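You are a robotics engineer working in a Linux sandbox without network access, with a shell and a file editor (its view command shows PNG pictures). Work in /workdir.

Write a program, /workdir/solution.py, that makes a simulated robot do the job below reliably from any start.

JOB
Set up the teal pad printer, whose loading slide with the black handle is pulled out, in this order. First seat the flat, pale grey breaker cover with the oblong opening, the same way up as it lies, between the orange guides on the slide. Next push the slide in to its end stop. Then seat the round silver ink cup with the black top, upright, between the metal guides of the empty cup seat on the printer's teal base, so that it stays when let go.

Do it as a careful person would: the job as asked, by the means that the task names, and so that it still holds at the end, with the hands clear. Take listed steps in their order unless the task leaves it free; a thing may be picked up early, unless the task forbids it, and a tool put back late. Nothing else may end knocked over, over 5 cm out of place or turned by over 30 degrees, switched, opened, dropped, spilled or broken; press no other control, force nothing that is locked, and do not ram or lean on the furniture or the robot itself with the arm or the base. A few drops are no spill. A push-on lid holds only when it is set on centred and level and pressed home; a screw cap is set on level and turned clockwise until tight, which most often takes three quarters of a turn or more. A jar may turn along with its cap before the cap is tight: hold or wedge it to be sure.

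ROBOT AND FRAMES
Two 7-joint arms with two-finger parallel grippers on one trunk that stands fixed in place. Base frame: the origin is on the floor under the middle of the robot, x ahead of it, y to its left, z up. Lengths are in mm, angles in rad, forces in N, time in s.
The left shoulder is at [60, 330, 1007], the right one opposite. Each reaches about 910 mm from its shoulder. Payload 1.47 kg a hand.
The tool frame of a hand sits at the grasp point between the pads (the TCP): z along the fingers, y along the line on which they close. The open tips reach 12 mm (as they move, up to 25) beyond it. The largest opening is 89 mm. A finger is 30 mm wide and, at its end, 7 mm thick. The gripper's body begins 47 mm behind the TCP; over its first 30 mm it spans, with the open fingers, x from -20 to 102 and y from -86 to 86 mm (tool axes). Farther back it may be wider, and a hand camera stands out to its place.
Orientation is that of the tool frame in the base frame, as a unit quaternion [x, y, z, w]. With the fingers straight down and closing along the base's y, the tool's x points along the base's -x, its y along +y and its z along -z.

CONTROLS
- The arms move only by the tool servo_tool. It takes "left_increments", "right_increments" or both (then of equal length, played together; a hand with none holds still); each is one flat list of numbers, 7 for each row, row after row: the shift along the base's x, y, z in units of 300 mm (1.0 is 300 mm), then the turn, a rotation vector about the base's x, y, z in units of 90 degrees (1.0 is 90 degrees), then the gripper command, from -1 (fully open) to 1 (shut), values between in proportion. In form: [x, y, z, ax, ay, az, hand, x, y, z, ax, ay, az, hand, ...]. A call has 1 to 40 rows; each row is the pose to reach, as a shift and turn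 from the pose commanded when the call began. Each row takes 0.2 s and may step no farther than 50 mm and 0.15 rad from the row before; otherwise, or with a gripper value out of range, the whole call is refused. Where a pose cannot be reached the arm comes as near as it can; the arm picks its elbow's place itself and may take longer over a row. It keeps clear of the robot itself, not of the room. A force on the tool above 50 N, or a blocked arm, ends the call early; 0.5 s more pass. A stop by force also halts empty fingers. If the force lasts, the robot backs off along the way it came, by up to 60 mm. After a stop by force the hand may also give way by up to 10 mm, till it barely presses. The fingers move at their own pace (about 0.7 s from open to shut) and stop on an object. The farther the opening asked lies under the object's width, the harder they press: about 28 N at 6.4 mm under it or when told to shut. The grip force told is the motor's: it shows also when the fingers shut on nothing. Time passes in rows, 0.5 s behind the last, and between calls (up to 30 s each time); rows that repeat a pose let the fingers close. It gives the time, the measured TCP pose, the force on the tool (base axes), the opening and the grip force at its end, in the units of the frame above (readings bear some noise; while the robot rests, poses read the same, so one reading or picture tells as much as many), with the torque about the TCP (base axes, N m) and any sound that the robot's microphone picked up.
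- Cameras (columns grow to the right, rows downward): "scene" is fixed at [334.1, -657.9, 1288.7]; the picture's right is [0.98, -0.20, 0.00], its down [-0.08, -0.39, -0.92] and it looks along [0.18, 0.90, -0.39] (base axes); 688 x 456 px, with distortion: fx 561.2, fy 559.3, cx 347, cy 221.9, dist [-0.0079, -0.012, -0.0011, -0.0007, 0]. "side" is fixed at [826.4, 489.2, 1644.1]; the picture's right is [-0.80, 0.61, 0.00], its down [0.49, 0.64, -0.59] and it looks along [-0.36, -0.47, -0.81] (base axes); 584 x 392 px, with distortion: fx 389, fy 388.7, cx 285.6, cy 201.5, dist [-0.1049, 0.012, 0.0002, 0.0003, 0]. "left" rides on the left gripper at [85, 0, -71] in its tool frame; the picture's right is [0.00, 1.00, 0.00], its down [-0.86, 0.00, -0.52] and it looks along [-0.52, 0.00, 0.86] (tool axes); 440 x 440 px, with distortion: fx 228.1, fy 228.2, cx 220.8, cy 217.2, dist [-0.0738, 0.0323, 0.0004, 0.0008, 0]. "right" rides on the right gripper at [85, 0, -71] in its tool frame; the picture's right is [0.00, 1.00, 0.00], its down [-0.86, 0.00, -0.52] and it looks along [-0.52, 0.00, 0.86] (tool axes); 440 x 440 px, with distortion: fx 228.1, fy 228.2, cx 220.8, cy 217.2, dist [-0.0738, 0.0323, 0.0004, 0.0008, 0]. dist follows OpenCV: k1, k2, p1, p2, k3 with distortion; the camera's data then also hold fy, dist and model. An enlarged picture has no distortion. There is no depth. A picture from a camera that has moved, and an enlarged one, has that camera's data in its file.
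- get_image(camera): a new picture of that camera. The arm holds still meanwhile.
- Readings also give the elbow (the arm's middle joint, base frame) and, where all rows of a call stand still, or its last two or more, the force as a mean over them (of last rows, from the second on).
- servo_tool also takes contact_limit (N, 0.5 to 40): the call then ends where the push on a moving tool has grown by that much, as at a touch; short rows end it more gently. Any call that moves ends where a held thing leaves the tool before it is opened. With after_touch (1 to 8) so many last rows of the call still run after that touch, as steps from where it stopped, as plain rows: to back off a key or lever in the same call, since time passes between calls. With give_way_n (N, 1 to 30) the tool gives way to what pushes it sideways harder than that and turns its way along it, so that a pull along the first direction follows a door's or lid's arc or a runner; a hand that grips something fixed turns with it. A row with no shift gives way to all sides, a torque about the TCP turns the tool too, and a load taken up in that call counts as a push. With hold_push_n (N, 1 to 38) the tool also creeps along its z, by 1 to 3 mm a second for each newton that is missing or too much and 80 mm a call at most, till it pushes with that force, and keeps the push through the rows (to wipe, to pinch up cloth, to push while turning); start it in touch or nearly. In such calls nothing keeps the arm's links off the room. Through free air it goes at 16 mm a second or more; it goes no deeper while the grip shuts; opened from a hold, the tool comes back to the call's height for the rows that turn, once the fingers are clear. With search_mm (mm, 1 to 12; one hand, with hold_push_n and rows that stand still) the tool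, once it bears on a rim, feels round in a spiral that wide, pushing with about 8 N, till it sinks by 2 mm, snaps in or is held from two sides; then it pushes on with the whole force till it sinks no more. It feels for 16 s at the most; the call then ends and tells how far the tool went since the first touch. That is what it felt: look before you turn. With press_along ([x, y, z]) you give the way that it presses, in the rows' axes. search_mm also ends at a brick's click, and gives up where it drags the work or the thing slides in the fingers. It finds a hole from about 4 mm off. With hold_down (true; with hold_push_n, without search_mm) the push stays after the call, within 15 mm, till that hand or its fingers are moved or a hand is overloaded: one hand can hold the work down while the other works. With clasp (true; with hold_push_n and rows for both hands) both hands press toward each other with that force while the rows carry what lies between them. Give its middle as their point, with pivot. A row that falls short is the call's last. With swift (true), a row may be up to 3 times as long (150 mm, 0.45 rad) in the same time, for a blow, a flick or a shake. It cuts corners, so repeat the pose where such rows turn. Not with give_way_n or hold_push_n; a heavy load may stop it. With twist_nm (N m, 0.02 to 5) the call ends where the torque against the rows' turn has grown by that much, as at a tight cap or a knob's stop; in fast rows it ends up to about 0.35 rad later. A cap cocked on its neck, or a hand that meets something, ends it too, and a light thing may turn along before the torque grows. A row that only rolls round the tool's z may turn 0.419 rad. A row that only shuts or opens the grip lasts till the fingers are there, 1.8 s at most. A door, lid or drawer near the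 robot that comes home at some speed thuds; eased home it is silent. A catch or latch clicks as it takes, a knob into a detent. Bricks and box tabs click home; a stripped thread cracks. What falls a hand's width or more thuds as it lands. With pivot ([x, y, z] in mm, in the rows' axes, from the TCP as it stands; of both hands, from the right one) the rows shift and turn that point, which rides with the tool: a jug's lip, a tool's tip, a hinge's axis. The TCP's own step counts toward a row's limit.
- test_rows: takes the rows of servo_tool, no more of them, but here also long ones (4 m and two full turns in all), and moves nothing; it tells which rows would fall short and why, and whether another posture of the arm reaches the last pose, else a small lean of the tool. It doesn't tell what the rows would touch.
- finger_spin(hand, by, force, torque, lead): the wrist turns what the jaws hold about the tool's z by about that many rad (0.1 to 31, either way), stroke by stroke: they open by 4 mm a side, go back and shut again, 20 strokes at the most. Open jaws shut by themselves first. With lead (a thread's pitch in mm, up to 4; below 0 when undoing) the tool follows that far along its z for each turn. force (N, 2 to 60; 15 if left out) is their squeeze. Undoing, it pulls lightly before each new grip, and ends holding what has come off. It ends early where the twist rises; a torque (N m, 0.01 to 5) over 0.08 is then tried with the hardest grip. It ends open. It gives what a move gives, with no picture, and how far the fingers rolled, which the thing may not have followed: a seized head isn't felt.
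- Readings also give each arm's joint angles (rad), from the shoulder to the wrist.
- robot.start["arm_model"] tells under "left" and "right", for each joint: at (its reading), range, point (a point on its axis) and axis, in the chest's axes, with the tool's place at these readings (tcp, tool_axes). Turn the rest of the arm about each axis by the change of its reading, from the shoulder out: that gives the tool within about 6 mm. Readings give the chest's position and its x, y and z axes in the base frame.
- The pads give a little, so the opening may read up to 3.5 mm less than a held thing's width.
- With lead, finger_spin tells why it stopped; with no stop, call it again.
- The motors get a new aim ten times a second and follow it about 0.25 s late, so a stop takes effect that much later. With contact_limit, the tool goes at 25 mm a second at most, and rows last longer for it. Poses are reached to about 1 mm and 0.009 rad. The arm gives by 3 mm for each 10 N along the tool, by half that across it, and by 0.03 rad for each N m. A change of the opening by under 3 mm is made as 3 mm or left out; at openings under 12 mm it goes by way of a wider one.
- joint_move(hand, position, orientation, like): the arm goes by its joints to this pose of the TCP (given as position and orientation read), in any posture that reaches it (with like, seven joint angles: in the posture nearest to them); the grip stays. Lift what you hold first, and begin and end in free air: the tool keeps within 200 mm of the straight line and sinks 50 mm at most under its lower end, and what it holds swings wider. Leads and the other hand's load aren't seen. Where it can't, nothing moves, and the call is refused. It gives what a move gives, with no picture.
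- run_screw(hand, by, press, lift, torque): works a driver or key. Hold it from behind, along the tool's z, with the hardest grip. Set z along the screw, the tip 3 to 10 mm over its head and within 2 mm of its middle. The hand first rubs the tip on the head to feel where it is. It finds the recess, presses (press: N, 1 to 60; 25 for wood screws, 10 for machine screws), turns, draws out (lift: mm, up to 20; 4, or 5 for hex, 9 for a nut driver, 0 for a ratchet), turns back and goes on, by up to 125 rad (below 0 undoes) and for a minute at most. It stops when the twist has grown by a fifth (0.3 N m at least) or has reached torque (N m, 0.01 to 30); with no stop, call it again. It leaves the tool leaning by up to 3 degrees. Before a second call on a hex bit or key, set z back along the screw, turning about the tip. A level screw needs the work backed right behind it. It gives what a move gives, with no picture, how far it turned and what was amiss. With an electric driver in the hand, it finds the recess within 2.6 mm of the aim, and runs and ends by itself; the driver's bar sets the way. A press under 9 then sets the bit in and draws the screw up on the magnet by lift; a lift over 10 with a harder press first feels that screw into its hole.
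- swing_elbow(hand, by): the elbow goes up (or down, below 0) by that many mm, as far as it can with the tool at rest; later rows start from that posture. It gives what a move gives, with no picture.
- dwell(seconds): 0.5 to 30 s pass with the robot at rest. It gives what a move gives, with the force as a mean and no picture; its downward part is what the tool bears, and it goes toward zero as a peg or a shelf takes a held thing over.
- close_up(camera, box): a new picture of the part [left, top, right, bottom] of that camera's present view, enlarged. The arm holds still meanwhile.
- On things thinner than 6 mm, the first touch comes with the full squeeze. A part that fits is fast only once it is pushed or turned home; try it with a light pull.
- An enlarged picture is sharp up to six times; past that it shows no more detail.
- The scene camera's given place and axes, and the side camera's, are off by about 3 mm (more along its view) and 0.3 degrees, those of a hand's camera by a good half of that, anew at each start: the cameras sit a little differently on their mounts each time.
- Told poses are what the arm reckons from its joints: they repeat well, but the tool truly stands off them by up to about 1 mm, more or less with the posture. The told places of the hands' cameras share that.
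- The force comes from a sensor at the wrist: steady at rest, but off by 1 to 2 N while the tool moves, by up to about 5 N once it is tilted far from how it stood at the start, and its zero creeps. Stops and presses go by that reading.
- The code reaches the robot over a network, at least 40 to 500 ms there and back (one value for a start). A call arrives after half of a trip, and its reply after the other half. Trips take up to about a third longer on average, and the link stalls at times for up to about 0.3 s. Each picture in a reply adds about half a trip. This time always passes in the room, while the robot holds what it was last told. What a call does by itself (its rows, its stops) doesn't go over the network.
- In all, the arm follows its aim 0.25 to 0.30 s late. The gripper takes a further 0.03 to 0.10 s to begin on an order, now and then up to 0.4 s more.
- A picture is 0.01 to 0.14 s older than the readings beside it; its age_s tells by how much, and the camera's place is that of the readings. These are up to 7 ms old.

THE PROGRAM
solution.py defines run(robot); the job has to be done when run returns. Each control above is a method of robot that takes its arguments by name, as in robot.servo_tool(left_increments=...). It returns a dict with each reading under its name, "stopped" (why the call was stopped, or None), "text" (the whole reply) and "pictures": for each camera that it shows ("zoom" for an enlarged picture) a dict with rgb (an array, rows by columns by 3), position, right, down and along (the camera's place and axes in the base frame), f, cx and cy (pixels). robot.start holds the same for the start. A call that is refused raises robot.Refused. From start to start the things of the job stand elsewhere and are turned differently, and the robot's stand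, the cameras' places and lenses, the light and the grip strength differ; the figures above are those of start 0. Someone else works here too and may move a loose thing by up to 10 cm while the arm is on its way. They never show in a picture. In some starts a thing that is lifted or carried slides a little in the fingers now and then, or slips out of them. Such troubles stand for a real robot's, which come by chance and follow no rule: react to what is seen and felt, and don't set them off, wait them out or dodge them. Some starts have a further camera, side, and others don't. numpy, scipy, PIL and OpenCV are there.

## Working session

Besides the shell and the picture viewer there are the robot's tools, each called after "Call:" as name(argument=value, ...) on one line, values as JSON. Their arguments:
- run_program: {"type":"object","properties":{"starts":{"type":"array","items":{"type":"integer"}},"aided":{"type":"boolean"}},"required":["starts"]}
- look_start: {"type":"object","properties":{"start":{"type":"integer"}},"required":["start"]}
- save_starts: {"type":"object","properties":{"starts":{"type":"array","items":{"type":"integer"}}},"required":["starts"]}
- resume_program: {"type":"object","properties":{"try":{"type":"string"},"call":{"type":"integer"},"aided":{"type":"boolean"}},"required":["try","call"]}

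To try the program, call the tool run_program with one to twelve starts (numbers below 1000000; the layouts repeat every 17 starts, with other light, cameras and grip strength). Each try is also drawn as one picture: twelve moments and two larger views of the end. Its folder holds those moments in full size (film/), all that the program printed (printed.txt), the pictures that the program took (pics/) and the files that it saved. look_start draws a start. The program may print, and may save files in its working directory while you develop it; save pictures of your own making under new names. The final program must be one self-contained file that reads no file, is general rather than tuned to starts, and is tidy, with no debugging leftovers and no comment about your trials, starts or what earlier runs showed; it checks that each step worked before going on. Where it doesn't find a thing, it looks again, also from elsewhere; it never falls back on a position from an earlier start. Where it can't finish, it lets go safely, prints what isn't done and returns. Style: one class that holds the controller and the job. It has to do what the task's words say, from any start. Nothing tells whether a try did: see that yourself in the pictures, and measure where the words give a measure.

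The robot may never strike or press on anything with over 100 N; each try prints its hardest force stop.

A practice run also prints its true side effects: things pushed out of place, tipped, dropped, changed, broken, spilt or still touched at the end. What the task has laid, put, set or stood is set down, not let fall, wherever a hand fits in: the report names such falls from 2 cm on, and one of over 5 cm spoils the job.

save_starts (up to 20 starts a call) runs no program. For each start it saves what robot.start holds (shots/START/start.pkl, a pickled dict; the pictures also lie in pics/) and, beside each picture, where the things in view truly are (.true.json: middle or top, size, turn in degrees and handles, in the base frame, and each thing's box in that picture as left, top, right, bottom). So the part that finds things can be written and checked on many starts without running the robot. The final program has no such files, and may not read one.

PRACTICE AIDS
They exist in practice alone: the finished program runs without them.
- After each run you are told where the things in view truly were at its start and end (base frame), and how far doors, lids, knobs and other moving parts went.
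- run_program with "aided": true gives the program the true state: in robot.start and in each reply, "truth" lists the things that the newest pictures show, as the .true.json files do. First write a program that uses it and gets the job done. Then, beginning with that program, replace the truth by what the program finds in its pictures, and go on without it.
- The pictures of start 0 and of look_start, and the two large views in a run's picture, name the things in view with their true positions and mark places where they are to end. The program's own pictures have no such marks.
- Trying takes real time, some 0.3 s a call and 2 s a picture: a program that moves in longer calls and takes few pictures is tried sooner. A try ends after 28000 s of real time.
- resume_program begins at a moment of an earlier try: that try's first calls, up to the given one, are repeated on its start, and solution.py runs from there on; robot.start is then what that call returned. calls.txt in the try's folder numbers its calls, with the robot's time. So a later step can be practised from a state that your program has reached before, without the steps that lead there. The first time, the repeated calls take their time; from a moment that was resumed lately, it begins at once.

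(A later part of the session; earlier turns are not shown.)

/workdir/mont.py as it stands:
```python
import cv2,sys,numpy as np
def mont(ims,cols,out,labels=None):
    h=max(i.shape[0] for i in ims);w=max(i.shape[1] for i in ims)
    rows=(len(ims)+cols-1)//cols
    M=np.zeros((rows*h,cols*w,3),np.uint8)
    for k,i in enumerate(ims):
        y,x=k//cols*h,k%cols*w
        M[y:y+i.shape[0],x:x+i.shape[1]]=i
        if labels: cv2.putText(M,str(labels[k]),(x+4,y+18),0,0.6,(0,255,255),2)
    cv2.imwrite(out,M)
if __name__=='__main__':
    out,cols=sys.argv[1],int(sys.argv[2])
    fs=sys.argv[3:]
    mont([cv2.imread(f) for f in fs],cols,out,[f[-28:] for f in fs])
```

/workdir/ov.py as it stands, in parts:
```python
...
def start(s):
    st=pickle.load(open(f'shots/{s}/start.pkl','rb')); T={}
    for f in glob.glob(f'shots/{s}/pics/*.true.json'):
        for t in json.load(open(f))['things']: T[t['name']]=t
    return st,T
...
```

```bash
cd /workdir && sed -n 331,700p src/d_job.py; cat src/z_dev.py
```

```text
        return (self.solids(without) + placed(self.nests[COVER["name"]], GUIDE_BOXES)
                + placed(self.printer, KEEP_OUT))

    def wrist_roll(self, hand, poses):
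        """The camera side's heading, counted from the way that the arm reaches out."""
        reach = poses[..., :3, 3] - SHOULDERS[hand]
        heading = np.degrees(np.arctan2(reach[..., 1], reach[..., 0]))
        # Near the dead angle, the last joint's reading tells on which side the wrist is.
        bias = np.degrees(self.state[f"{hand}_joint angles"][6]) * (0.1 if hand == "left" else -0.1)
        return bias + wrap(facing_of(poses) - heading - bias), heading

    def strain(self, hand, poses):
        """How near the arm comes to its full stretch and to the end of its wrist's roll."""
        arm = poses[..., :3, 3] - 247 * poses[..., :3, 2] - SHOULDERS[hand]
        along = (arm * poses[..., :3, 2]).sum(-1)
        stretch = np.hypot(along, np.sqrt((arm ** 2).sum(-1) - along ** 2) - 76)
        roll, _ = self.wrist_roll(hand, poses)
        return 100 * (np.exp(np.minimum(stretch - 636, 40) / 8) + np.exp((np.abs(roll) - 155) / 12))

    def best_spin(self, hand, thing, pose, grip, boxes, taking=False, from_here=False):
        """The cost and the thing's pose for the easiest way to take it, or to leave it, there."""
        spun = np.array([pose @ frame(yaw=spin) for spin in thing["spins"]])
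        way, opening = (HOVER, grip["opening"]) if taking else (thing["retreat"], grip["width"] + SLACKEN)
        approach = np.stack([spun @ grip["pose"] @ frame(z=-back) for back in np.linspace(0, way, 4)])
        balls = np.vstack([hand_balls(opening), hand_balls(grip["width"])])
        costs = crowding(gaps(approach, balls, rising_over(pose, boxes)).min(0)) + self.strain(hand, approach).max(0)
        if from_here:
            here = self.tool(hand)
            costs += [min(distance(here, hover) / 20, 8) + 3 * norm(turn_between(here, hover))
                      for hover in approach[-1]]
        return costs.min(), spun[costs.argmin()]

    def places(self, thing, boxes, seating=True):
        """The nest and the best waiting places, each with the cost of what is left to do from there."""
        nest, options = self.nests[thing["name"]], []
        last_legs = sorted(((self.best_spin(hand, thing, nest, grip, boxes)[0] + grip["cost"], hand, grip)
                            for hand in HANDS for grip in thing["grips"]), key=first)[:6]
        for place in WAITING_PLACES:
            place = self.printer @ place
            rest = min(cost + self.best_spin(hand, thing, place, grip, boxes, taking=True)[0]
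                       for cost, hand, grip in last_legs)
            rest = REGRIP + min(rest, 300) + crowding(gaps(place, thing["balls"], rising_over(place, boxes)))
            options.append((rest, place))
        return [(0, nest)] * seating + sorted(options, key=first)[:3]

    def best_grip(self, thing, pose):
        """The cost, hand, grip and tool pose that bring a lying thing most easily to its nest."""
        boxes, options = self.obstacles(without=thing), []
        places = self.places(thing, boxes)
        for hand, grip in product(HANDS, thing["grips"]):
            cost, spun = self.best_spin(hand, thing, pose, grip, boxes, taking=True, from_here=True)
            if cost < TOO_AWKWARD:
                cost += min(rest + self.best_spin(hand, thing, place, grip, boxes)[0] for rest, place in places)
                options.append((cost + grip["cost"], hand, grip, spun @ grip["pose"]))
        if not options:
            raise RuntimeError(f"no hand fits round the {thing['name']}")
        return min(options, key=first)

    def best_place(self, seating):
        """Where to set the held thing down, and whether that is its nest."""
        hand, thing = self.held["hand"], self.held["thing"]
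        boxes, grip = self.obstacles(without=thing), dict(self.held, pose=inv(self.held["pose"]))
        options = [(rest, *self.best_spin(hand, thing, place, grip, boxes, from_here=True))
                   for rest, place in self.places(thing, boxes, seating)]
        rest, _, target = min(options, key=lambda option: option[0] + option[1])
        return target, rest == 0

    def between(self, hand, a, b, pace):
        """Poses from a to b; the hand rolls the way round that its wrist allows."""
        spin = sum(self.wrist_roll(hand, b)) - sum(self.wrist_roll(hand, a))
        rest = turn_between(a, frame(yaw=-spin) @ b)
        turn = abs(np.radians(spin)) + norm(rest)
        count = int(max(distance(a, b) / pace, turn / min(0.12, pace / 150))) + 1
        part = np.linspace(0, 1, count + 1)[:, None]
        poses = np.tile(a, (count + 1, 1, 1))
        poses[:, :3, 3] += part * (b - a)[:3, 3]
        poses[:, :3, :3] = (Rotation.from_rotvec(part * (0, 0, np.radians(spin)))
                            * Rotation.from_rotvec(part * rest)).as_matrix() @ a[:3, :3]
        return poses

    def route(self, hand, goal):
        """The cheapest chain of straight legs to the goal, as (end of leg, least gap on it)."""
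        start, load = self.tool(hand), self.held if self.held and self.held["hand"] == hand else None
        balls = hand_balls(self.state[f"{hand}_grip_width"])
        if load:
            balls = np.vstack([balls, moved_balls(load["pose"], load["thing"]["balls"])])
        boxes = self.obstacles(without=load and load["thing"])
        low, high = sorted((start[2, 3], goal[2, 3]))
        nodes = [start, goal]
        for end, turned in product((start, goal), repeat=2):
            for detour, z in product(((0, 0), (-60, 0), (-140, 0), (0, 70), (0, -70)),
                                     (low, high, high + 25, max(high + 50, low + 110))):
                node = turned.copy()
                node[:3, 3] = *(end[:2, 3] + self.printer[:2, :2] @ detour), z
                if gaps(node, balls, boxes).min() > 3:
                    nodes.append(node)
        nodes = np.array(nodes)
        spots, facings = nodes[:, :3, 3], sum(self.wrist_roll(hand, nodes))
        lengths = np.hypot(norm(spots[:, None] - spots, axis=-1), 2 * (facings[:, None] - facings))
        # A load is kept low, so that it has little way to fall.
        costs = 60 + lengths * (1 + bool(load) * ((spots[:, None, 2] + spots[:, 2]) / 2 - low) / 25)
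        least = {}
        while True:
            previous, chain = dijkstra(costs, indices=0, return_predecessors=True)[1], [1]
            while chain[0] != 0:
                chain.insert(0, previous[chain[0]])
            legs = list(zip(chain, chain[1:]))
            if all(leg in least for leg in legs):
                return [(nodes[b], least[a, b]) for a, b in legs]
            for a, b in set(legs) - set(least):
                poses = self.between(hand, nodes[a], nodes[b], 12)
                room = gaps(poses, balls, boxes)
                least[a, b] = room.min()
                costs[a, b] += (lengths[a, b] + 10) * np.mean(crowding(room) / 4 + self.strain(hand, poses) / 20)

    # ------------------------------------------------------------ moving

    def tool(self, hand):
        return rigid(self.state[f"{hand}_position"], Rotation.from_quat(self.state[f"{hand}_orientation"]))

    def is_at(self, hand, pose, within):
        return distance(self.tool(hand), pose) < within and norm(turn_between(self.tool(hand), pose)) < within / 80

    def make_room(self, hand):
        other = HANDS[hand == "left"]
        self.travel(other, PARKED[other])

    def travel(self, hand, goal):
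        """Go to a pose round the obstacles: briskly in the open, feeling the way where it is tight."""
        if self.is_at(hand, goal, 3):
            return
        for end, gap in self.route(hand, goal) if self.printer is not None else [(goal, np.inf)]:
            start = self.tool(hand)
            if not (self.move(hand, end, 5, limit=7) if gap < 9 else self.move(hand, end, 20 if self.held else 40)):
                way_back = self.between(hand, self.tool(hand), start, 15)
                self.move(hand, way_back[1], 5)
                raise RuntimeError(f"the {hand} hand met something on its way")

    def move(self, hand, goal, pace, limit=None):
        """Go straight to a pose, `pace` mm a row.  False if a touch stopped the hand."""
        while True:
            poses = list(self.between(hand, self.tool(hand), goal, pace)[1:])
            part = poses[:20 if pace > 10 else 38]
            self.send(hand, part + part[-1:], **({"contact_limit": limit} if limit else {}))
            self.check_hold()
            if self.state["stopped"]:
                return False
            if not self.is_at(hand, part[-1], 12):
                raise RuntimeError(f"the {hand} arm fell short")
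            if len(part) == len(poses):
                return True

    def set_opening(self, hand, opening):
        if opening != self.opening[hand]:
            self.opening[hand] = opening
            self.send(hand, [self.tool(hand)] * 3)

    def send(self, hand, poses, **options):
        start, command = self.tool(hand), 1 - 2 * self.opening[hand] / OPEN
        rows = [[*(pose - start)[:3, 3] / 300, *turn_between(start, pose) / (np.pi / 2), command] for pose in poses]
        reply = self.robot.servo_tool(**{f"{hand}_increments": np.ravel(rows).tolist()}, **options)
        self.state.update({"heard": None, **reply})

    def check_hold(self):
        """Notice a load that has left the fingers, and take the hand off it."""
        held = self.held
        if held and self.state[f"{held['hand']}_grip_width"] < held["width"] - 8:
            self.held = None
            self.move(held["hand"], frame(z=HOVER) @ self.tool(held["hand"]), 15)
            self.set_opening(held["hand"], OPEN)
            raise RuntimeError(f"the {held['thing']['name']} slipped out of the fingers")


def run(robot):
    PrinterSetup(robot).run()


# ---- development hooks
import pickle, time
def _fmt(p):
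    e = Rotation.from_matrix(p[:3, :3]).as_euler('ZYX', degrees=True)
    return '(%6.1f %6.1f %6.1f | %6.1f %5.1f %5.1f)' % (*p[:3, 3], *e)
def _tf(p):
    return '(%6.1f %6.1f %6.1f | f%6.1f t%5.1f)' % (*p[:3, 3], facing_of(p), 180 - lean(p))
_P = PrinterSetup
_n = [0, 0]
def _wrap(name, after):
    f = getattr(_P, name)
    def g(self, *a, **k):
        t = time.process_time(); r = f(self, *a, **k); after(self, a, k, r, time.process_time() - t); return r
    setattr(_P, name, g)
def _send(s, a, k, r, t):
    h = a[0]; _n[0] += 1; st = s.state
    print('  #%d %5.1fs %s n%d' % (_n[0], st['clock'], h[0], len(a[1])), _tf(s.tool(h)), 'err %.1f %.3f' % (distance(s.tool(h), a[1][-1]), norm(turn_between(s.tool(h), a[1][-1]))),
          k.get('contact_limit', ''), 'w%.1f' % st[h + '_grip_width'], 'F', st[h + '_ft_force'], 'J', np.round(st[h + '_joint angles'], 1).tolist(), 'e%d' % st[h + '_elbow'][2], (st['stopped'] or '')[:130], st['heard'] or '')
def _look(s, a, k, r, t):
    _n[0] += 1; _n[1] += 1; print('  #%d look %d' % (_n[0], _n[1]), a[0])
    pickle.dump(({k: v for k, v in r.items() if k != 'layers'}, s.printer, dict(s.nests), dict(s.where), s.held and dict(s.held, thing=s.held['thing']['name']), {k: v for k, v in s.state.items() if k not in ('pictures', 'arm_model')}), open('look%02d.pkl' % _n[1], 'wb'))
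_scores = []
_fit = fit
def fit(view, shape, *a, **k):
    r = _fit(view, shape, *a, **k); _scores.append(('G' if shape is GUIDES else 'S' if shape is SEAT else 'C' if shape is COVER['shape'] else 'K', r[1])); return r
def _sc():
    out = ''
    for key in 'GSCK':
        v = ['-' if x is None else '%d' % (100 * x) for c, x in _scores if c == key]
        if v: out += ' %s[%s]' % (key, ' '.join(v))
    _scores.clear(); return out
_wrap('send', _send); _wrap('look', _look)
_wrap('survey', lambda s, a, k, r, t: print('survey', [(n, _fmt(s.where[n]), round(float(s.leans[n]), 1)) for n in r], 'unknown:', [x['name'] for x in (COVER, CUP) if x['name'] not in s.where], _sc(), '%.1fs' % t))
_wrap('measure_nest', lambda s, a, k, r, t: print('nest', r, _fmt(s.nests[a[1]['name']]), _sc()))
_wrap('measure_load', lambda s, a, k, r, t: print('load', _fmt(s.tool(s.held['hand']) @ s.held['pose']), 'in tool', np.round(s.held['pose'][:3, 3], 1), _sc()))
_wrap('best_grip', lambda s, a, k, r, t: print('grip', round(r[0]), r[1], _tf(r[2]['pose']), _tf(r[3]), '%.1fs' % t))
_wrap('best_place', lambda s, a, k, r, t: print('place', _fmt(r[0]), r[1], '%.1fs' % t))
_wrap('route', lambda s, a, k, r, t: print('route', a[0], [(_tf(p), round(float(g))) for p, g in r], '%.1fs' % t))
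```

```bash
cd /workdir && ls; ls shots; ls runs; cat vt.py plan_t.py lk.py ov.py; cat shots/2/pics/000_side.true.json 2>/dev/null | head -80
```

```text
base.txt
build.sh
cal.py
geo.py
lk.py
mont.py
ov.py
pics
pk.py
plan_t.py
runs
shots
solution.py
src
start0
summ.py
t.py
v
vt.py
0
1
10
11
12
13
14
15
16
17
18
19
2
20
21
22
23
24
25
26
27
28
29
3
30
31
32
33
4
5
6
7
8
9
002_start0
003_start0
004_start0
005_start0
006_start10
008_start0
009_start0
009_start1
009_start2
"""offline vision tests"""
import time,sys,pickle,json,glob
exec(open('src/a_geometry.py').read()); exec(open('src/b_shapes.py').read()); exec(open('src/c_vision.py').read())
from ov import start
from pk import load
from mont import mont
def tool(st,h): return rigid(st[h+'_position'],Rotation.from_quat(st[h+'_orientation']))
def mkview(p,st):
    v=dict(p); v['layers']=channels(p); b=[]
    for h in HANDS:
        x=hand_balls(st[h+'_grip_width']); b.append(np.c_[apply(tool(st,h),x[:,:3]),x[:,3]])
    v['balls']=np.vstack(b); return v
def overlay(v,shape,pose,boxes=(),k=2,im=None):
    if im is None: im=cv2.resize(np.ascontiguousarray(v['rgb'][:,:,::-1]),None,fx=k,fy=k,interpolation=cv2.INTER_CUBIC)
    s=edge_samples(shape)
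    seen,miss,slope,pixel,found=match_edges(v,s,pose,0.5,boxes)
    eye=apply(inv(pose),v['position']); w=((eye[:2]-s[:,:2])*s[:,2:4]).sum(1)>0
    u=project(v,apply(pose,np.c_[s[:,:2],np.where(w,s[:,4],s[:,5])]))
    good=found&(abs(miss)<2*np.hypot(.4*pixel,.3))
    for i,g in zip(seen,good):
        cv2.circle(im,tuple(np.int32(np.round(((u[i]+.5)*k-.5)*16))),16,(255,0,0) if g else (0,0,255),-1,cv2.LINE_AA,4)
    return im
def fmt(p): 
    e=Rotation.from_matrix(p[:3,:3]).as_euler('ZYX',degrees=True)
    return '(%6.1f %6.1f %6.1f | %6.1f %4.1f %4.1f)'%(*p[:3,3],*e)
import sys,time,importlib
from ov import start
import solution as S
from solution import *
class R:
    Refused=KeyError
def mk(s):
    st,T=start(s); r=R(); r.start=st; j=PrinterSetup(r)
    j.printer=frame(*T['pad printer fixture']['top']); j.nests={COVER['name']:j.printer,CUP['name']:j.printer@frame(*SEAT_AT)}
    c=T['blank breaker cover']; j.where={COVER['name']:frame(*c['centre'][:2],820,c['yaw']),CUP['name']:frame(*T['ink cup']['centre'][:2],820)}
    for h in HANDS: put(j,h,PARKED[h]); j.state[h+'_joint angles']=[0]*7
    return j
def put(j,h,p): j.state[h+'_position']=p[:3,3]; j.state[h+'_orientation']=Rotation.from_matrix(p[:3,:3]).as_quat()
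def sim(j,thing):
    for k in range(3):
        cost,h,g,goal=j.best_grip(thing,j.where[thing['name']])
        j.state[h+'_grip_width']=g['opening']; j.route(h,goal@frame(z=-70))
        j.held=dict(hand=h,thing=thing,width=g['width'],opening=g['opening'],pose=inv(goal)@j.where.pop(thing['name'])); put(j,h,frame(z=12)@goal); j.state[h+'_grip_width']=g['width']
        t,n=j.best_place(True); e=frame(z=24 if n else 12)@t@inv(j.held['pose']); j.route(h,e); j.held=None; j.where[thing['name']]=t; put(j,h,PARKED[h])
        if n: break
if __name__=='__main__':
  for s in map(int,sys.argv[1:]):
    print('-----',s); j=mk(s); sim(j,COVER)
    j.nests[COVER['name']]=j.where[COVER['name']]=j.printer@frame(130); sim(j,CUP)
"""python3 lk.py RUN out cols k n1 n2 ... : looks with overlays of what was believed AFTER the look"""
import sys,pickle,glob,cv2,numpy as np
from mont import mont
run,out,cols,k=sys.argv[1],sys.argv[2],int(sys.argv[3]),float(sys.argv[4])
ns=sys.argv[5:] or [f[-6:-4] for f in sorted(glob.glob(f'runs/{run}/look*.pkl'))]
ims=[cv2.resize(np.ascontiguousarray(pickle.load(open(f'runs/{run}/look{int(n):02d}.pkl','rb'))[0]['rgb'][:,:,::-1]),None,fx=k,fy=k,interpolation=cv2.INTER_CUBIC) for n in ns]
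mont(ims,cols,out,ns)
from geo import *
import pickle,json,glob
from scipy.spatial.transform import Rotation as Rot
def start(s):
    st=pickle.load(open(f'shots/{s}/start.pkl','rb')); T={}
    for f in glob.glob(f'shots/{s}/pics/*.true.json'):
        for t in json.load(open(f))['things']: T[t['name']]=t
    return st,T
def draw(p,boxes,o,R=np.eye(3),k=2,im=None,col=(0,255,255)):
    if im is None: im=cv2.resize(np.ascontiguousarray(p['rgb'][:,:,::-1]),None,fx=k,fy=k,interpolation=cv2.INTER_CUBIC)
    for b in boxes:
        c=np.array([[b[0+i],b[2+j],b[4+l]] for i in(0,1) for j in(0,1) for l in(0,1)],float)@R.T+o
        for i in range(8):
            for j in range(i):
                if bin(i^j).count('1')==1:
                    X=np.linspace(c[i],c[j],8)
                    if ((X-p['position'])@p['along']).min()<10: continue
                    u=(project(p,X)+.5)*k-.5
                    if abs(u).max()>5000: continue
                    cv2.polylines(im,[np.round(u*16).astype(np.int32)],False,col,1,cv2.LINE_AA,4)
    return im
{"time_s": 0.0, "things": [{"name": "blank breaker cover", "centre": [574.0, -308.0, 830.0], "size": [75.0, 130.0, 20.0], "yaw": 14.0, "tilt": 0, "foot_top_z": [820.0, 840.0], "box": [170, 155, 221, 185]}, {"name": "pad printer fixture", "top": [640.0, -6.0, 876.0], "size": [136.0, 81.0], "yaw": -90.0}, {"name": "pad printer loading slide", "centre": [605.0, -6.0, 872.0], "handles": [[482.0, -6.0, 888.0]], "moves": "slides", "axis": [-1.0, 0.0, 0.0], "now": 130.0, "shut_open": [0.0, 130.0], "box": [238, 186, 319, 288]}, {"name": "ink cup", "centre": [483.0, -82.0, 848.0], "size": [66.0, 66.0, 56.0], "yaw": -92.0, "tilt": 0, "foot_top_z": [820.0, 876.0], "box": [265, 176, 288, 201]}, {"name": "ink cup seat", "top": [780.0, 200.0, 870.0], "size":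 [72.0, 72.0], "yaw": -90.0}, {"name": "pad printer power switch", "centre": [675.0, -146.0, 905.0], "handles": [[672.0, -146.0, 905.0]], "moves": "turns", "axis": [1.0, 0.0, 0.0], "pivot": [690.0, -146.0, 905.0], "now": 0.0, "shut_open": [0.0, 90.0]}, {"name": "pad printer print button", "centre": [681.0, -234.0, 905.0], "handles": [[675.0, -234.0, 905.0]], "moves": "slides", "axis": [1.0, 0.0, 0.0], "now": -0.0, "shut_open": [0.0, 2.0]}, {"name": "pad printer printing pad", "centre": [770.0, 30.0, 1000.0], "moves": "slides", "axis": [0.0, 0.0, -1.0], "now": -0.0, "shut_open": [0.0, 70.0], "box": [225, 265, 259, 302]}]}
```

```bash
cd /workdir && cat > lay.py <<'E'
from ov import start
import numpy as np
for s in range(34):
    st,T=start(s); f=np.array(T['pad printer fixture']['top']); c=T.get('blank breaker cover'); k=T.get('ink cup')
    print(s,f,T['pad printer fixture']['yaw'],'cover',c and (np.array(c['centre'])-f,c['yaw']),'cup',k and np.array(k['centre'])-f, list(st['pictures']), st['chest position'] if 'chest position' in st else '', sorted(set(T)-{'blank breaker cover','pad printer fixture','pad printer loading slide','ink cup','ink cup seat','pad printer power switch','pad printer print button','pad printer printing pad'}))
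E
python3 lay.py; cat runs/009_start1/printed.txt | cut -c1-230
```

```text
0 [640.  44. 876.] -90.0 cover (array([ -52., -192.,  -46.]), 98.0) cup [-121.  267.  -28.] ['scene', 'right', 'left', 'side'] [0.0, -0.1, 1006.9] []
1 [690.  94. 876.] -90.0 cover (array([ -54., -319.,  -46.]), -17.0) cup [-116.  284.  -28.] ['scene', 'right', 'left', 'side'] [-0.0, 0.0, 1007.1] []
2 [640.  -6. 876.] -90.0 cover (array([ -66., -302.,  -46.]), 14.0) cup [-157.  -76.  -28.] ['scene', 'right', 'left', 'side'] [0.2, 0.1, 1007.1] []
3 [640.  44. 876.] -90.0 cover (array([ -97., -137.,  -46.]), 122.0) cup [-147.  327.  -28.] ['scene', 'right', 'left', 'side'] [-0.1, 0.0, 1007.0] []
4 [690.  94. 876.] -90.0 cover (array([ -72., -196.,  -46.]), -41.0) cup [-151.  259.  -28.] ['scene', 'right', 'left', 'side'] [0.1, 0.1, 1007.0] []
5 [640.  44. 876.] -90.0 cover (array([ -99., -359.,  -46.]), -177.0) cup [-132.  133.  -28.] ['scene', 'right', 'left', 'side'] [-0.0, 0.0, 1007.1] []
6 [640.  45. 876.] -90.0 cover (array([ -91., -234.,  -46.]), 71.0) cup [-88. 347. -28.] ['scene', 'right', 'left', 'side'] [0.1, -0.1, 1007.1] []
7 [640.  -6. 876.] -90.0 cover (array([ -93., -171.,  -46.]), 126.0) cup [-154.  230.  -28.] ['scene', 'right', 'left', 'side'] [0.0, -0.1, 1006.9] []
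8 [640.  -6. 876.] -90.0 cover (array([ -78., -122.,  -46.]), -4.0) cup [-65. 235. -28.] ['scene', 'right', 'left', 'side'] [0.1, 0.1, 1007.0] ['thirty-two amp unmarked breaker handle']
9 [640.  44. 876.] -90.0 cover (array([ -53., -273.,  -46.]), 153.0) cup [-150.  325.  -28.] ['scene', 'right', 'left', 'side'] [0.2, 0.0, 1007.0] []
10 [640.  94. 876.] -90.0 cover (array([ -99., -307.,  -46.]), 125.0) cup [-85. 266. -28.] ['scene', 'right', 'left', 'side'] [0.1, 0.1, 1007.0] ['thirty-two amp unmarked breaker handle']
11 [640.  -6. 876.] -90.0 cover (array([ -60., -153.,  -46.]), -117.0) cup [-155.  278.  -28.] ['scene', 'right', 'left', 'side'] [0.1, -0.0, 1007.0] ['lens cloth', 'thirty-two amp unmarked breaker handle', 'unmarked circuit breaker']
12 [640.  44. 876.] -90.0 cover (array([ -58., -308.,  -46.]), -66.0) cup [-149.  117.  -28.] ['scene', 'right', 'left', 'side'] [-0.1, 0.2, 1007.0] []
13 [640.  94. 876.] -90.0 cover (array([ -67., -373.,  -46.]), -121.0) cup [-133.  352.  -28.] ['scene', 'right', 'left', 'side'] [0.2, -0.1, 1006.8] []
14 [640.  94. 876.] -90.0 cover (array([ -57., -360.,  -46.]), -103.0) cup [-33. 286. -28.] ['scene', 'right', 'left', 'side'] [0.1, -0.1, 1007.2] []
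15 [640.  94. 876.] -90.0 cover (array([ -86., -368.,  -46.]), -122.0) cup [-148.  372.  -28.] ['scene', 'right', 'left', 'side'] [0.1, -0.1, 1007.0] []
16 [640.  -6. 876.] -90.0 cover (array([ -76., -259.,  -46.]), 149.0) cup [-141.  211.  -28.] ['scene', 'right', 'left', 'side'] [-0.1, 0.0, 1007.0] []
17 [640.  45. 876.] -90.0 cover (array([ -52., -193.,  -46.]), 98.0) cup [-121.  266.  -28.] ['scene', 'right', 'left', 'side'] [-0.1, 0.0, 1007.1] []
18 [690.  94. 876.] -90.0 cover (array([ -54., -319.,  -46.]), -17.0) cup [-116.  284.  -28.] ['scene', 'right', 'left', 'side'] [-0.1, -0.0, 1006.8] []
19 [640.  -5. 876.] -90.0 cover (array([ -66., -303.,  -46.]), 14.0) cup [-157.  -77.  -28.] ['scene', 'right', 'left', 'side'] [0.0, 0.1, 1007.0] []
20 [640.  44. 876.] -90.0 cover (array([ -97., -137.,  -46.]), 122.0) cup [-147.  327.  -28.] ['scene', 'right', 'left', 'side'] [-0.1, -0.1, 1006.9] ['thirty-two amp unmarked breaker handle']
21 [690.  94. 876.] -90.0 cover (array([ -72., -196.,  -46.]), -41.0) cup [-151.  259.  -28.] ['scene', 'right', 'left', 'side'] [0.1, 0.1, 1006.9] []
22 [640.  45. 876.] -90.0 cover (array([ -99., -360.,  -46.]), -177.0) cup [-132.  132.  -28.] ['scene', 'right', 'left', 'side'] [0.0, 0.0, 1007.0] []
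23 [640.  44. 876.] -90.0 cover (array([ -91., -233.,  -46.]), 71.0) cup [-88. 348. -28.] ['scene', 'right', 'left', 'side'] [0.2, -0.1, 1007.1] []
24 [640.  -6. 876.] -90.0 cover (array([ -93., -171.,  -46.]), 126.0) cup [-154.  230.  -28.] ['scene', 'right', 'left', 'side'] [-0.2, -0.2, 1007.0] []
25 [640.  -6. 876.] -90.0 cover (array([ -78., -122.,  -46.]), -4.0) cup [-65. 235. -28.] ['scene', 'right', 'left', 'side'] [-0.0, -0.0, 1007.1] []
26 [640.  45. 876.] -90.0 cover (array([ -53., -274.,  -46.]), 154.0) cup [-150.  324.  -28.] ['scene', 'right', 'left', 'side'] [0.0, -0.1, 1007.1] []
27 [640.  95. 876.] -90.0 cover (array([ -99., -308.,  -46.]), 125.0) cup [-85. 265. -28.] ['scene', 'right', 'left', 'side'] [0.1, -0.2, 1006.9] []
28 [640.  -6. 876.] -90.0 cover (array([ -60., -153.,  -46.]), -117.0) cup [-155.  278.  -28.] ['scene', 'right', 'left', 'side'] [-0.0, -0.1, 1006.9] []
29 [640.  45. 876.] -90.0 cover (array([ -58., -309.,  -46.]), -66.0) cup [-149.  116.  -28.] ['scene', 'right', 'left', 'side'] [0.0, -0.1, 1007.2] ['code reader power switch', 'marking bench right drawer']
30 [640.  94. 876.] -90.0 cover (array([ -67., -373.,  -46.]), -121.0) cup [-133.  352.  -28.] ['scene', 'right', 'left', 'side'] [-0.3, -0.0, 1007.0] []
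31 [640.  95. 876.] -90.0 cover (array([ -57., -361.,  -46.]), -103.0) cup [-33. 285. -28.] ['scene', 'right', 'left', 'side'] [-0.1, 0.0, 1007.1] []
32 [640.  94. 876.] -90.0 cover (array([ -86., -368.,  -46.]), -122.0) cup [-148.  372.  -28.] ['scene', 'right', 'left', 'side'] [0.1, 0.0, 1007.0] []
33 [640.  -6. 876.] -90.0 cover (array([ -76., -259.,  -46.]), 149.0) cup [-141.  211.  -28.] ['scene', 'right', 'left', 'side'] [-0.1, 0.1, 1007.1] []
  #1   4.9s r n21 ( 381.4 -262.0 1136.9 | f  60.1 t 16.8) err 0.5 0.002  w88.7 F [0.1, -0.2, 0.2] J [0.1, -0.6, -0.1, 2.2, 0.2, 1.4, -1.0] e1274  
  #2   7.9s r n11 ( 380.7 -360.2 1129.9 | f   0.1 t 25.2) err 0.7 0.004  w88.7 F [0.0, 0.0, -0.3] J [-0.3, -0.9, 0.1, 2.4, 0.2, 1.2, -0.2] e1233  
  #3  12.9s l n21 ( 391.7  108.2 1110.4 | f -67.4 t 21.7) err 0.5 0.004  w88.7 F [0.1, 0.0, -0.1] J [0.6, -0.5, -0.1, 2.2, 0.2, 1.1, -0.7] e1287  
  #4  16.2s l n13 ( 419.1   59.7 1110.3 | f   0.1 t 35.4) err 1.0 0.008  w88.7 F [0.3, 0.4, 0.3] J [0.1, -0.6, 0.6, 2.3, -0.1, 0.9, 0.7] e1279  
  #5 look 1 left
survey [('breaker cover', '( 634.3 -225.0  814.9 |  162.9   0.0   0.0)', 0.1), ('ink cup', '( 574.3  379.5  815.1 |   -0.0   0.0   0.0)', 0.2)] unknown: []  G[89 89 39 39 42 89 41 41] C[100 62 23 - 11 25 29 26] K[99 40 37 24 14 16
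route left [('( 618.2  164.7  983.1 | f  -0.3 t 40.0)', 76)] 0.1s
  #6  24.3s l n8 ( 618.5  165.9  982.7 | f  -0.4 t 39.6) err 1.3 0.007  w88.7 F [0.4, 0.1, 0.3] J [-0.3, 0.1, 0.6, 2.2, -0.7, 0.3, 0.9] e1297  
  #7 look 2 left
nest True ( 688.5   94.5  871.1 |   -0.1   0.0  -0.0)  G[91]
survey [('ink cup', '( 572.8  380.0  814.3 |   -0.0   0.0   0.0)', 0.2)] unknown: []  C[-] K[100] 0.0s
grip 136 right (  -0.0    0.0   21.1 | f  90.0 t  0.0) ( 634.3 -225.0  836.0 | f  72.9 t  0.0) 0.9s
route left [('( 380.0  360.0 1130.0 | f  -0.0 t 25.0)', 77)] 0.1s
  #8  28.4s l n10 ( 380.0  358.5 1129.6 | f  -0.2 t 25.4) err 1.6 0.010  w88.7 F [0.6, 0.1, 0.2] J [-0.1, -0.9, -0.0, 2.4, 0.0, 1.2, -0.1] e1233  
route right [('( 634.3 -225.0  906.0 | f  72.9 t  0.0)', 54)] 0.0s
  #9  32.6s r n16 ( 633.8 -224.7  906.0 | f  72.8 t  0.3) err 0.6 0.007  w88.7 F [-0.1, 0.2, 0.0] J [0.1, 0.4, 0.1, 1.6, -0.1, 1.1, -1.0] e1250  
  #10 look 3 right
survey [('breaker cover', '( 636.3 -225.1  818.0 |  163.3   0.0   0.0)', 0.3)] unknown: []  C[100] K[-] 0.0s
grip 124 right (  -0.0    0.0   21.1 | f  90.0 t  0.0) ( 636.3 -225.1  839.1 | f  73.3 t  0.0) 0.7s
  #11  34.9s r n2 ( 635.8 -225.4  908.8 | f  73.2 t  0.3) err 0.6 0.005  w88.7 F [-0.2, 0.1, -0.1] J [0.1, 0.4, 0.1, 1.6, -0.1, 1.1, -1.1] e1249  
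  #12  39.5s r n19 ( 636.7 -225.6  839.3 | f  73.2 t  0.3) err 0.7 0.005 4 w88.7 F [-0.1, 0.0, 0.1] J [0.1, 0.5, 0.1, 1.7, -0.1, 0.9, -1.0] e1233  
  #13 look 4 right
survey [('breaker cover', '( 636.4 -225.5  817.8 |  163.2   0.0   0.0)', 0.1)] unknown: []  C[100] K[-] 0.0s
  #14  41.6s r n3 ( 636.8 -225.1  840.0 | f  73.2 t  0.3) err 0.9 0.006  w74.9 F [0.1, 0.4, 1.6] J [0.1, 0.5, 0.1, 1.7, -0.1, 0.9, -1.0] e1233  
  #15  43.5s r n5 ( 636.8 -225.0  851.6 | f  73.2 t  0.4) err 0.4 0.004 10 w74.9 F [-0.1, 0.2, -0.7] J [0.1, 0.5, 0.1, 1.7, -0.1, 0.9, -1.0] e1237  
place ( 577.9 -205.3  815.1 |  179.9  -0.0   0.0) False 0.2s
route right [('( 578.2 -205.3  848.6 | f  89.8 t  0.3)', 22)] 0.1s
  #16  45.6s r n5 ( 578.1 -205.6  848.2 | f  89.8 t  0.5) err 0.5 0.004  w74.9 F [-0.1, 0.3, -0.2] J [0.0, 0.4, 0.2, 1.9, -0.1, 0.9, -1.3] e1262  
  #17 look 5 right
load ( 579.3 -205.8  826.3 | -179.9  -0.2  -0.0) in tool [-0.1  1.3 21.9]  C[100]
place ( 577.9 -205.3  815.1 |  179.9  -0.0   0.0) False 0.3s
  #18  47.4s r n2 ( 577.0 -204.3  849.0 | f  89.8 t  0.6) err 0.9 0.008  w74.9 F [0.1, 0.0, -0.8] J [0.0, 0.4, 0.2, 2.0, -0.1, 0.9, -1.3] e1263  
  #19  49.4s r n10 ( 576.7 -205.3  839.8 | f  90.2 t  0.2) err 10.8 0.009 4 w74.9 F [-0.8, -0.4, 1.2] J [0.0, 0.4, 0.2, 2.0, -0.1, 0.8, -1.3] e1262 stopped in row 7 (right hand): the force on the tool changed by as much as was ask
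  #20  51.0s r n3 ( 576.7 -205.2  839.8 | f  89.6 t  0.2) err 0.1 0.010  w85.1 F [0.1, 0.0, 0.0] J [0.0, 0.4, 0.2, 2.0, -0.1, 0.8, -1.3] e1262  
  #21  53.0s r n6 ( 576.8 -205.0  867.9 | f  89.6 t  0.3) err 0.2 0.002  w85.1 F [0.0, 0.1, 0.0] J [0.0, 0.3, 0.2, 1.9, -0.1, 0.9, -1.3] e1268  
  #22 look 6 right
survey [('breaker cover', '( 577.9 -205.7  817.7 | -179.8   0.0   0.0)', 0.2)] unknown: []  C[100] K[-] 0.0s
grip 111 left (  -0.0   -8.8   26.2 | f  90.0 t 30.0) ( 577.8 -196.9  844.0 | f -89.8 t 30.0) 0.9s
route right [('( 380.0 -360.0 1130.0 | f  -0.0 t 25.0)', 17)] 0.0s
  #23  58.6s r n18 ( 379.8 -360.2 1130.1 | f  -0.1 t 25.0) err 0.3 0.003  w85.1 F [0.2, 0.2, -0.2] J [-0.3, -0.9, 0.1, 2.4, 0.2, 1.2, -0.3] e1233  
route left [('( 577.7 -161.9  904.6 | f -89.8 t 30.0)', 50)] 0.1s
  #24  63.0s l n17 ( 577.2 -162.2  904.7 | f -89.8 t 29.9) err 0.6 0.004  w88.7 F [0.1, 0.2, -0.2] J [0.5, 0.7, 0.2, 1.4, 0.4, 0.8, -1.1] e1198  
  #25 look 7 left
survey [('breaker cover', '( 577.0 -204.4  816.0 |  180.0   0.0   0.0)', 0.5)] unknown: []  C[100] K[-] 0.0s
grip 98 left (  -0.0   -8.8   26.2 | f  90.0 t 30.0) ( 577.0 -195.6  842.2 | f -90.0 t 30.0) 1.1s
  #26  65.6s l n2 ( 577.1 -160.6  902.5 | f -89.9 t 30.2) err 0.3 0.006  w88.7 F [-0.1, 0.2, -0.2] J [0.5, 0.7, 0.2, 1.4, 0.4, 0.8, -1.2] e1200  
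  #27  70.2s l n19 ( 577.8 -195.6  842.9 | f -90.3 t 29.9) err 1.0 0.005 4 w88.7 F [0.0, 0.2, -0.1] J [0.5, 0.9, 0.2, 1.3, 0.3, 0.7, -1.1] e1159  
  #28 look 8 left
survey [('breaker cover', '( 577.4 -204.4  815.7 |  179.9   0.0   0.0)', 0.2)] unknown: []  C[84] K[-] 0.0s
  #29  72.1s l n3 ( 577.6 -195.5  842.4 | f -90.4 t 29.9) err 0.5 0.001  w75.2 F [0.2, 0.2, -0.4] J [0.5, 0.9, 0.2, 1.3, 0.3, 0.7, -1.1] e1159  
  #30  73.9s l n5 ( 577.1 -195.4  854.1 | f -90.3 t 29.9) err 0.6 0.001 10 w75.2 F [0.0, 0.1, -1.3] J [0.5, 0.8, 0.2, 1.3, 0.3, 0.7, -1.1] e1164  
place ( 688.5   94.5  871.1 |  179.9  -0.0   0.0) True 0.3s
route left [('( 577.3 -125.4  947.3 | f -90.3 t 29.9)', 22), ('( 629.1  133.4  947.3 | f -90.3 t 29.9)', 25), ('( 689.1  133.2  922.3 | f -90.3 t 29.9)', 11)] 3.1s
  #31  79.2s l n7 ( 577.7 -141.3  926.2 | f -90.2 t 29.9) err 26.4 0.002  w0.0 F [0.2, 0.0, -0.1] J [0.4, 0.6, 0.3, 1.4, 0.4, 0.8, -1.2] e1213 stopped in row 5 (left hand): the held thing left the tool; the commanded pose is now t
  #32  81.2s l n6 ( 577.4 -141.5  996.1 | f -90.2 t 29.9) err 0.4 0.000  w0.0 F [0.0, -0.2, -0.4] J [0.4, 0.6, 0.3, 1.3, 0.3, 1.0, -1.1] e1224  
  #33  83.2s l n3 ( 577.3 -141.5  996.2 | f -90.2 t 29.9) err 0.1 0.000  w88.7 F [0.0, 0.1, -0.5] J [0.4, 0.6, 0.3, 1.3, 0.3, 1.0, -1.1] e1224  
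Trying to seat the breaker cover: the breaker cover slipped out of the fingers
  #34 look 9 left
survey [('breaker cover', '( 576.1 -176.7  816.1 |   -2.9   0.0   0.0)', 0.3)] unknown: []  C[100 42 100 17 - - 8 19] K[-] 1.2s
grip 103 left (  -0.0   -8.8   26.2 | f  90.0 t 30.0) ( 576.5 -167.9  842.4 | f -92.9 t 30.0) 1.2s
route left [('( 578.3 -133.0  903.0 | f -92.9 t 30.0)', 50)] 0.0s
  #35  87.6s l n4 ( 579.0 -132.9  902.4 | f -92.8 t 29.7) err 0.9 0.005  w88.7 F [0.0, -0.1, -0.3] J [0.4, 0.7, 0.3, 1.5, 0.4, 0.8, -1.2] e1207  
  #36 look 10 left
survey [('breaker cover', '( 576.1 -176.6  816.0 |   -2.9   0.0   0.0)', 0.1)] unknown: []  C[100] K[-] 0.0s
grip 98 left (  -0.0   -8.8   26.2 | f  90.0 t 30.0) ( 576.6 -167.8  842.2 | f -92.9 t 30.0) 1.2s
  #37  90.3s l n2 ( 578.0 -132.6  903.0 | f -92.7 t 30.2) err 0.5 0.007  w88.7 F [0.2, 0.0, -0.3] J [0.4, 0.7, 0.3, 1.5, 0.4, 0.8, -1.2] e1208  
  #38  94.8s l n19 ( 576.9 -167.7  842.5 | f -93.2 t 30.2) err 0.5 0.007 4 w88.7 F [0.2, 0.2, -0.1] J [0.5, 0.8, 0.3, 1.4, 0.3, 0.7, -1.2] e1171  
  #39 look 11 left
survey [('breaker cover', '( 576.3 -176.4  815.7 |   -3.0   0.0   0.0)', 0.4)] unknown: []  C[84] K[-] 0.0s
  #40  97.0s l n3 ( 576.7 -167.6  842.6 | f -93.3 t 30.2) err 0.2 0.003  w75.2 F [0.1, 0.4, -0.1] J [0.5, 0.8, 0.3, 1.4, 0.3, 0.7, -1.2] e1171  
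  #41  98.7s l n5 ( 576.9 -168.2  854.5 | f -93.2 t 30.1) err 0.6 0.002 10 w75.2 F [-0.2, -0.1, -1.1] J [0.5, 0.8, 0.3, 1.4, 0.3, 0.7, -1.2] e1174  
place ( 688.5   94.5  871.1 |   -0.1   0.0  -0.0) True 0.3s
route left [('( 577.1  -98.2  946.9 | f -90.4 t 30.2)', 22), ('( 628.8  133.3  946.9 | f -90.4 t 30.2)', 25), ('( 688.8  133.2  921.9 | f -90.4 t 30.2)', 11)] 2.9s
  #42 104.1s l n7 ( 576.4  -97.6  946.8 | f -90.5 t 30.0) err 0.9 0.004  w75.2 F [0.1, 0.0, -1.0] J [0.3, 0.5, 0.3, 1.6, 0.4, 0.8, -1.2] e1236  
  #43 107.5s l n13 ( 629.0  132.5  946.8 | f -90.5 t 30.0) err 0.8 0.004  w75.2 F [0.1, -0.1, -0.9] J [-0.0, 0.4, 0.2, 1.7, 0.5, 1.0, -1.7] e1255  
  #44 109.2s l n5 ( 688.8  133.7  921.9 | f -90.4 t 30.3) err 0.5 0.008  w75.2 F [0.0, 0.0, -1.0] J [-0.0, 0.6, 0.2, 1.4, 0.5, 1.1, -1.6] e1212  
  #45 look 12 left
load ( 689.6  124.8  895.2 |   -0.3  -0.3  -0.5) in tool [-5.8 -0.5 27.6]  C[75 75 75 75 75 75 75 75 32 75 75 74 75 41 75 35 41 43 39]
nest True ( 689.9   95.3  871.7 |   -0.2   0.0  -0.0)  G[80]
place ( 689.9   95.3  871.7 |   -0.2   0.0  -0.0) True 0.3s
  #46 112.3s l n7 ( 689.9  104.2  916.3 | f -90.0 t 30.0) err 0.7 0.007  w75.2 F [-0.1, 0.2, -1.1] J [0.0, 0.7, 0.2, 1.4, 0.4, 1.1, -1.6] e1206  
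  #47 115.2s l n12 ( 688.9  103.1  898.6 | f -90.5 t 30.1) err 8.2 0.007 4 w75.2 F [0.2, 0.1, 0.1] J [0.0, 0.7, 0.2, 1.4, 0.4, 1.0, -1.6] e1202 stopped in row 11 (left hand): the force on the tool changed by as much as was asked; 
  #48 116.8s l n3 ( 689.0  103.1  898.7 | f -90.5 t 30.1) err 0.1 0.000  w85.1 F [-0.1, 0.1, -0.3] J [0.0, 0.7, 0.2, 1.4, 0.4, 1.0, -1.6] e1202  
  #49 118.8s l n6 ( 689.2  117.7  923.3 | f -90.4 t 30.1) err 0.7 0.003  w85.1 F [0.3, -0.2, -0.3] J [0.0, 0.7, 0.2, 1.4, 0.4, 1.1, -1.6] e1208  
  #50 look 13 left
survey [('breaker cover', '( 689.7   94.2  871.9 |   -0.4   0.0   0.0)', 0.2)] unknown: []  C[100] K[-] 0.0s
nest True ( 690.5   94.9  871.7 |   -0.2   0.0  -0.0)  G[98]
  #51 121.1s l n3 ( 689.1  117.8  923.3 | f -90.4 t 29.9) err 0.1 0.004  w0.0 F [0.0, 0.0, -0.3] J [0.0, 0.6, 0.2, 1.4, 0.4, 1.1, -1.6] e1210  
route left [('( 689.1  117.8  958.7 | f -90.2 t  0.0)', 4), ('( 549.1  118.1  958.7 | f -90.2 t  0.0)', 28), ('( 501.5   95.4  933.7 | f -90.2 t  0.0)', 27)] 1.0s
  #52 126.2s l n17 ( 689.6  117.7  958.3 | f -90.2 t  0.2) err 0.7 0.003 7 w0.0 F [-0.1, 0.2, -0.4] J [0.3, 0.7, 0.0, 1.0, -0.0, 1.4, -1.2] e1185  
  #53 128.0s l n5 ( 548.0  118.5  958.7 | f -90.2 t  0.0) err 1.2 0.000  w0.0 F [-0.1, 0.2, -0.2] J [0.4, 0.2, 0.1, 1.8, -0.0, 1.1, -1.2] e1282  
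  #54 129.4s l n3 ( 502.2   95.2  933.8 | f -90.2 t  0.0) err 0.8 0.000  w0.0 F [0.1, 0.2, -0.1] J [0.4, 0.1, 0.1, 2.0, -0.0, 1.0, -1.1] e1290  
  #55 131.9s l n9 ( 501.5   94.6  898.3 | f -90.2 t  0.2) err 0.9 0.003 5 w0.0 F [-0.1, 0.2, -0.1] J [0.4, 0.2, 0.1, 2.0, -0.0, 0.9, -1.1] e1285  
  #56 140.5s l n39 ( 614.0   95.5  898.8 | f -90.2 t  0.2) err 0.6 0.002 8 w0.0 F [-1.0, -0.2, 0.1] J [0.3, 0.5, 0.1, 1.6, -0.0, 1.1, -1.2] e1237  
  #57 143.7s l n15 ( 642.4   94.9  898.1 | f -90.2 t  0.4) err 13.1 0.007 8 w0.0 F [-1.0, 0.5, 0.0] J [0.3, 0.6, 0.1, 1.4, -0.0, 1.1, -1.2] e1217 stopped in row 12 (left hand): the force on the tool changed by as much as was asked
  #58 145.3s l n4 ( 630.6   95.2  898.8 | f -90.2 t  0.5) err 0.8 0.014  w0.0 F [0.1, 0.1, -0.3] J [0.3, 0.6, 0.1, 1.5, -0.0, 1.1, -1.2] e1228  
  #59 147.1s l n5 ( 630.3   95.3  943.8 | f -90.2 t  0.5) err 0.3 0.000  w0.0 F [0.1, 0.2, -0.2] J [0.3, 0.5, 0.1, 1.4, -0.0, 1.2, -1.2] e1235  
  #60 149.1s l n3 ( 630.3   95.3  943.6 | f -90.2 t  0.5) err 0.2 0.000  w88.7 F [0.1, 0.2, -0.2] J [0.3, 0.5, 0.1, 1.4, -0.0, 1.2, -1.2] e1235  
route left [('( 618.7  164.6  981.1 | f  -0.1 t 40.0)', 41)] 0.0s
  #61 153.9s l n20 ( 619.3  164.5  981.4 | f  -0.4 t 40.4) err 0.7 0.009  w88.7 F [0.4, 0.1, 0.0] J [0.5, 0.0, -0.2, 2.2, -0.7, 0.3, 0.9] e1297  
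  #62 look 14 left
nest True ( 818.7   94.5  870.9 |   -0.0   0.0  -0.0)  G[78]
survey [('breaker cover', '( 822.1   92.3  870.5 |   -0.5   0.0   0.0)', 0.2), ('ink cup', '( 573.1  379.7  814.6 |   -0.0   0.0   0.0)', 0.1)] unknown: []  C[80] K[96] 0.0s
grip 10 left (   0.0    0.0   38.0 | f  -0.0 t 30.0) ( 573.1  379.7  852.6 | f  -0.0 t 30.0) 1.7s
  #63 157.5s l n3 ( 619.3  164.4  981.2 | f  -0.4 t 40.4) err 0.2 0.000  w81.5 F [0.3, 0.0, -0.1] J [0.5, 0.0, -0.2, 2.2, -0.7, 0.3, 0.9] e1297  
route left [('( 538.1  379.7  913.2 | f  -0.0 t 30.0)', 34)] 0.0s
  #64 159.7s l n7 ( 537.7  379.7  913.2 | f  -0.0 t 29.7) err 0.4 0.006  w81.5 F [0.2, 0.2, -0.1] J [0.5, -0.2, -0.6, 2.6, -0.1, 0.2, -0.1] e1302  
  #65 look 15 left
survey [('ink cup', '( 572.5  378.1  815.3 |   -0.0   0.0   0.0)', 0.1)] unknown: []  C[-] K[100] 0.0s
grip 1 left (   0.0    0.0   38.0 | f  -0.0 t 30.0) ( 572.5  378.1  853.3 | f  -0.0 t 30.0) 1.7s
  #66 163.0s l n2 ( 537.9  378.2  914.0 | f   0.3 t 30.0) err 0.5 0.009  w81.5 F [0.1, 0.1, -0.1] J [0.4, -0.2, -0.6, 2.6, -0.1, 0.2, -0.0] e1303  
  #67 167.6s l n19 ( 572.3  377.9  853.1 | f  -0.0 t 30.1) err 0.4 0.003 4 w81.5 F [0.3, 0.1, 0.2] J [0.5, 0.2, -0.5, 2.4, 1.0, 0.1, -0.9] e1288  
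  #68 look 16 left
survey [('ink cup', '( 571.8  378.4  815.6 |   -0.0   0.0   0.0)', 0.3)] unknown: []  C[-] K[98] 0.0s
  #69 169.8s l n3 ( 572.2  377.7  853.1 | f  -0.0 t 30.1) err 0.2 0.000  w59.3 F [0.8, 0.3, 0.2] J [0.5, 0.2, -0.5, 2.4, 1.0, 0.1, -0.9] e1288  
  #70 171.6s l n5 ( 572.2  378.1  865.3 | f  -0.0 t 30.1) err 0.4 0.000 10 w59.3 F [0.2, 0.4, -1.9] J [0.6, 0.1, -0.6, 2.4, 0.8, 0.1, -0.8] e1291  
place ( 828.9  300.2  865.1 |   -0.1   0.0  -0.0) True 1.2s
route left [('( 689.4  299.9  926.6 | f  -0.2 t 30.1)', 23), ('( 829.4  299.6  926.6 | f  -0.2 t 30.1)', 24)] 0.5s
  #71 175.8s l n9 ( 689.4  299.3  926.7 | f  -0.0 t 30.1) err 0.6 0.002  w59.3 F [0.1, 0.1, -2.3] J [0.7, 0.4, -0.7, 2.0, 0.5, 0.4, -0.3] e1264  
  #72 178.2s l n8 ( 829.1  299.9  926.5 | f  -0.6 t 30.3) err 0.4 0.010  w59.3 F [0.3, 0.0, -2.0] J [0.4, 0.8, -0.6, 1.2, 0.6, 0.7, -0.3] e1168  
  #73 look 17 left
load ( 828.3  300.4  889.4 |   -0.6   1.0  -0.2) in tool [-19.4  -0.8  31.6]  K[85]
nest True ( 828.7  301.0  865.2 |   -0.2   0.0  -0.0)  S[100]
place ( 828.7  301.0  865.2 |   -0.2   0.0  -0.0) True 1.2s
  #74 181.1s l n3 ( 828.5  300.3  920.3 | f   0.0 t 31.1) err 0.3 0.006  w59.3 F [0.4, -0.1, -2.1] J [0.4, 0.8, -0.6, 1.3, 0.6, 0.6, -0.3] e1169  
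  #75 183.9s l n12 ( 829.6  300.3  902.9 | f   0.0 t 31.0) err 8.7 0.008 4 w59.3 F [0.7, 0.1, -0.1] J [0.4, 0.9, -0.6, 1.3, 0.6, 0.6, -0.3] e1163 stopped in row 10 (left hand): the force on the tool changed by as much as was asked
  #76 185.5s l n3 ( 829.5  300.3  902.9 | f   0.0 t 31.4) err 0.1 0.009  w69.5 F [0.2, 0.0, 0.0] J [0.4, 0.9, -0.6, 1.3, 0.6, 0.6, -0.3] e1164  
  #77 188.7s l n12 ( 796.8  300.1  955.6 | f   0.0 t 31.5) err 0.6 0.001  w69.5 F [0.4, 0.1, -0.1] J [0.5, 0.7, -0.6, 1.5, 0.6, 0.6, -0.3] e1208  
  #78 look 18 left
survey [('ink cup', '( 830.0  301.1  864.8 |    0.0   0.0   0.0)', 0.3)] unknown: ['breaker cover']  C[50 57 - 19 14 21 56 - 0] K[95] 1.3s
nest True ( 828.4  300.6  865.4 |   -0.1   0.0  -0.0)  S[100]
route left [('( 380.0  360.0 1130.0 | f  -0.0 t 25.0)', 25)] 0.1s
  #79 193.7s l n13 ( 380.1  360.7 1130.0 | f  -0.4 t 24.8) err 0.7 0.009  w69.5 F [0.6, 0.2, -0.2] J [0.6, -1.0, -0.4, 2.4, -0.5, 1.3, 0.3] e1207  
The printer is set up.
```

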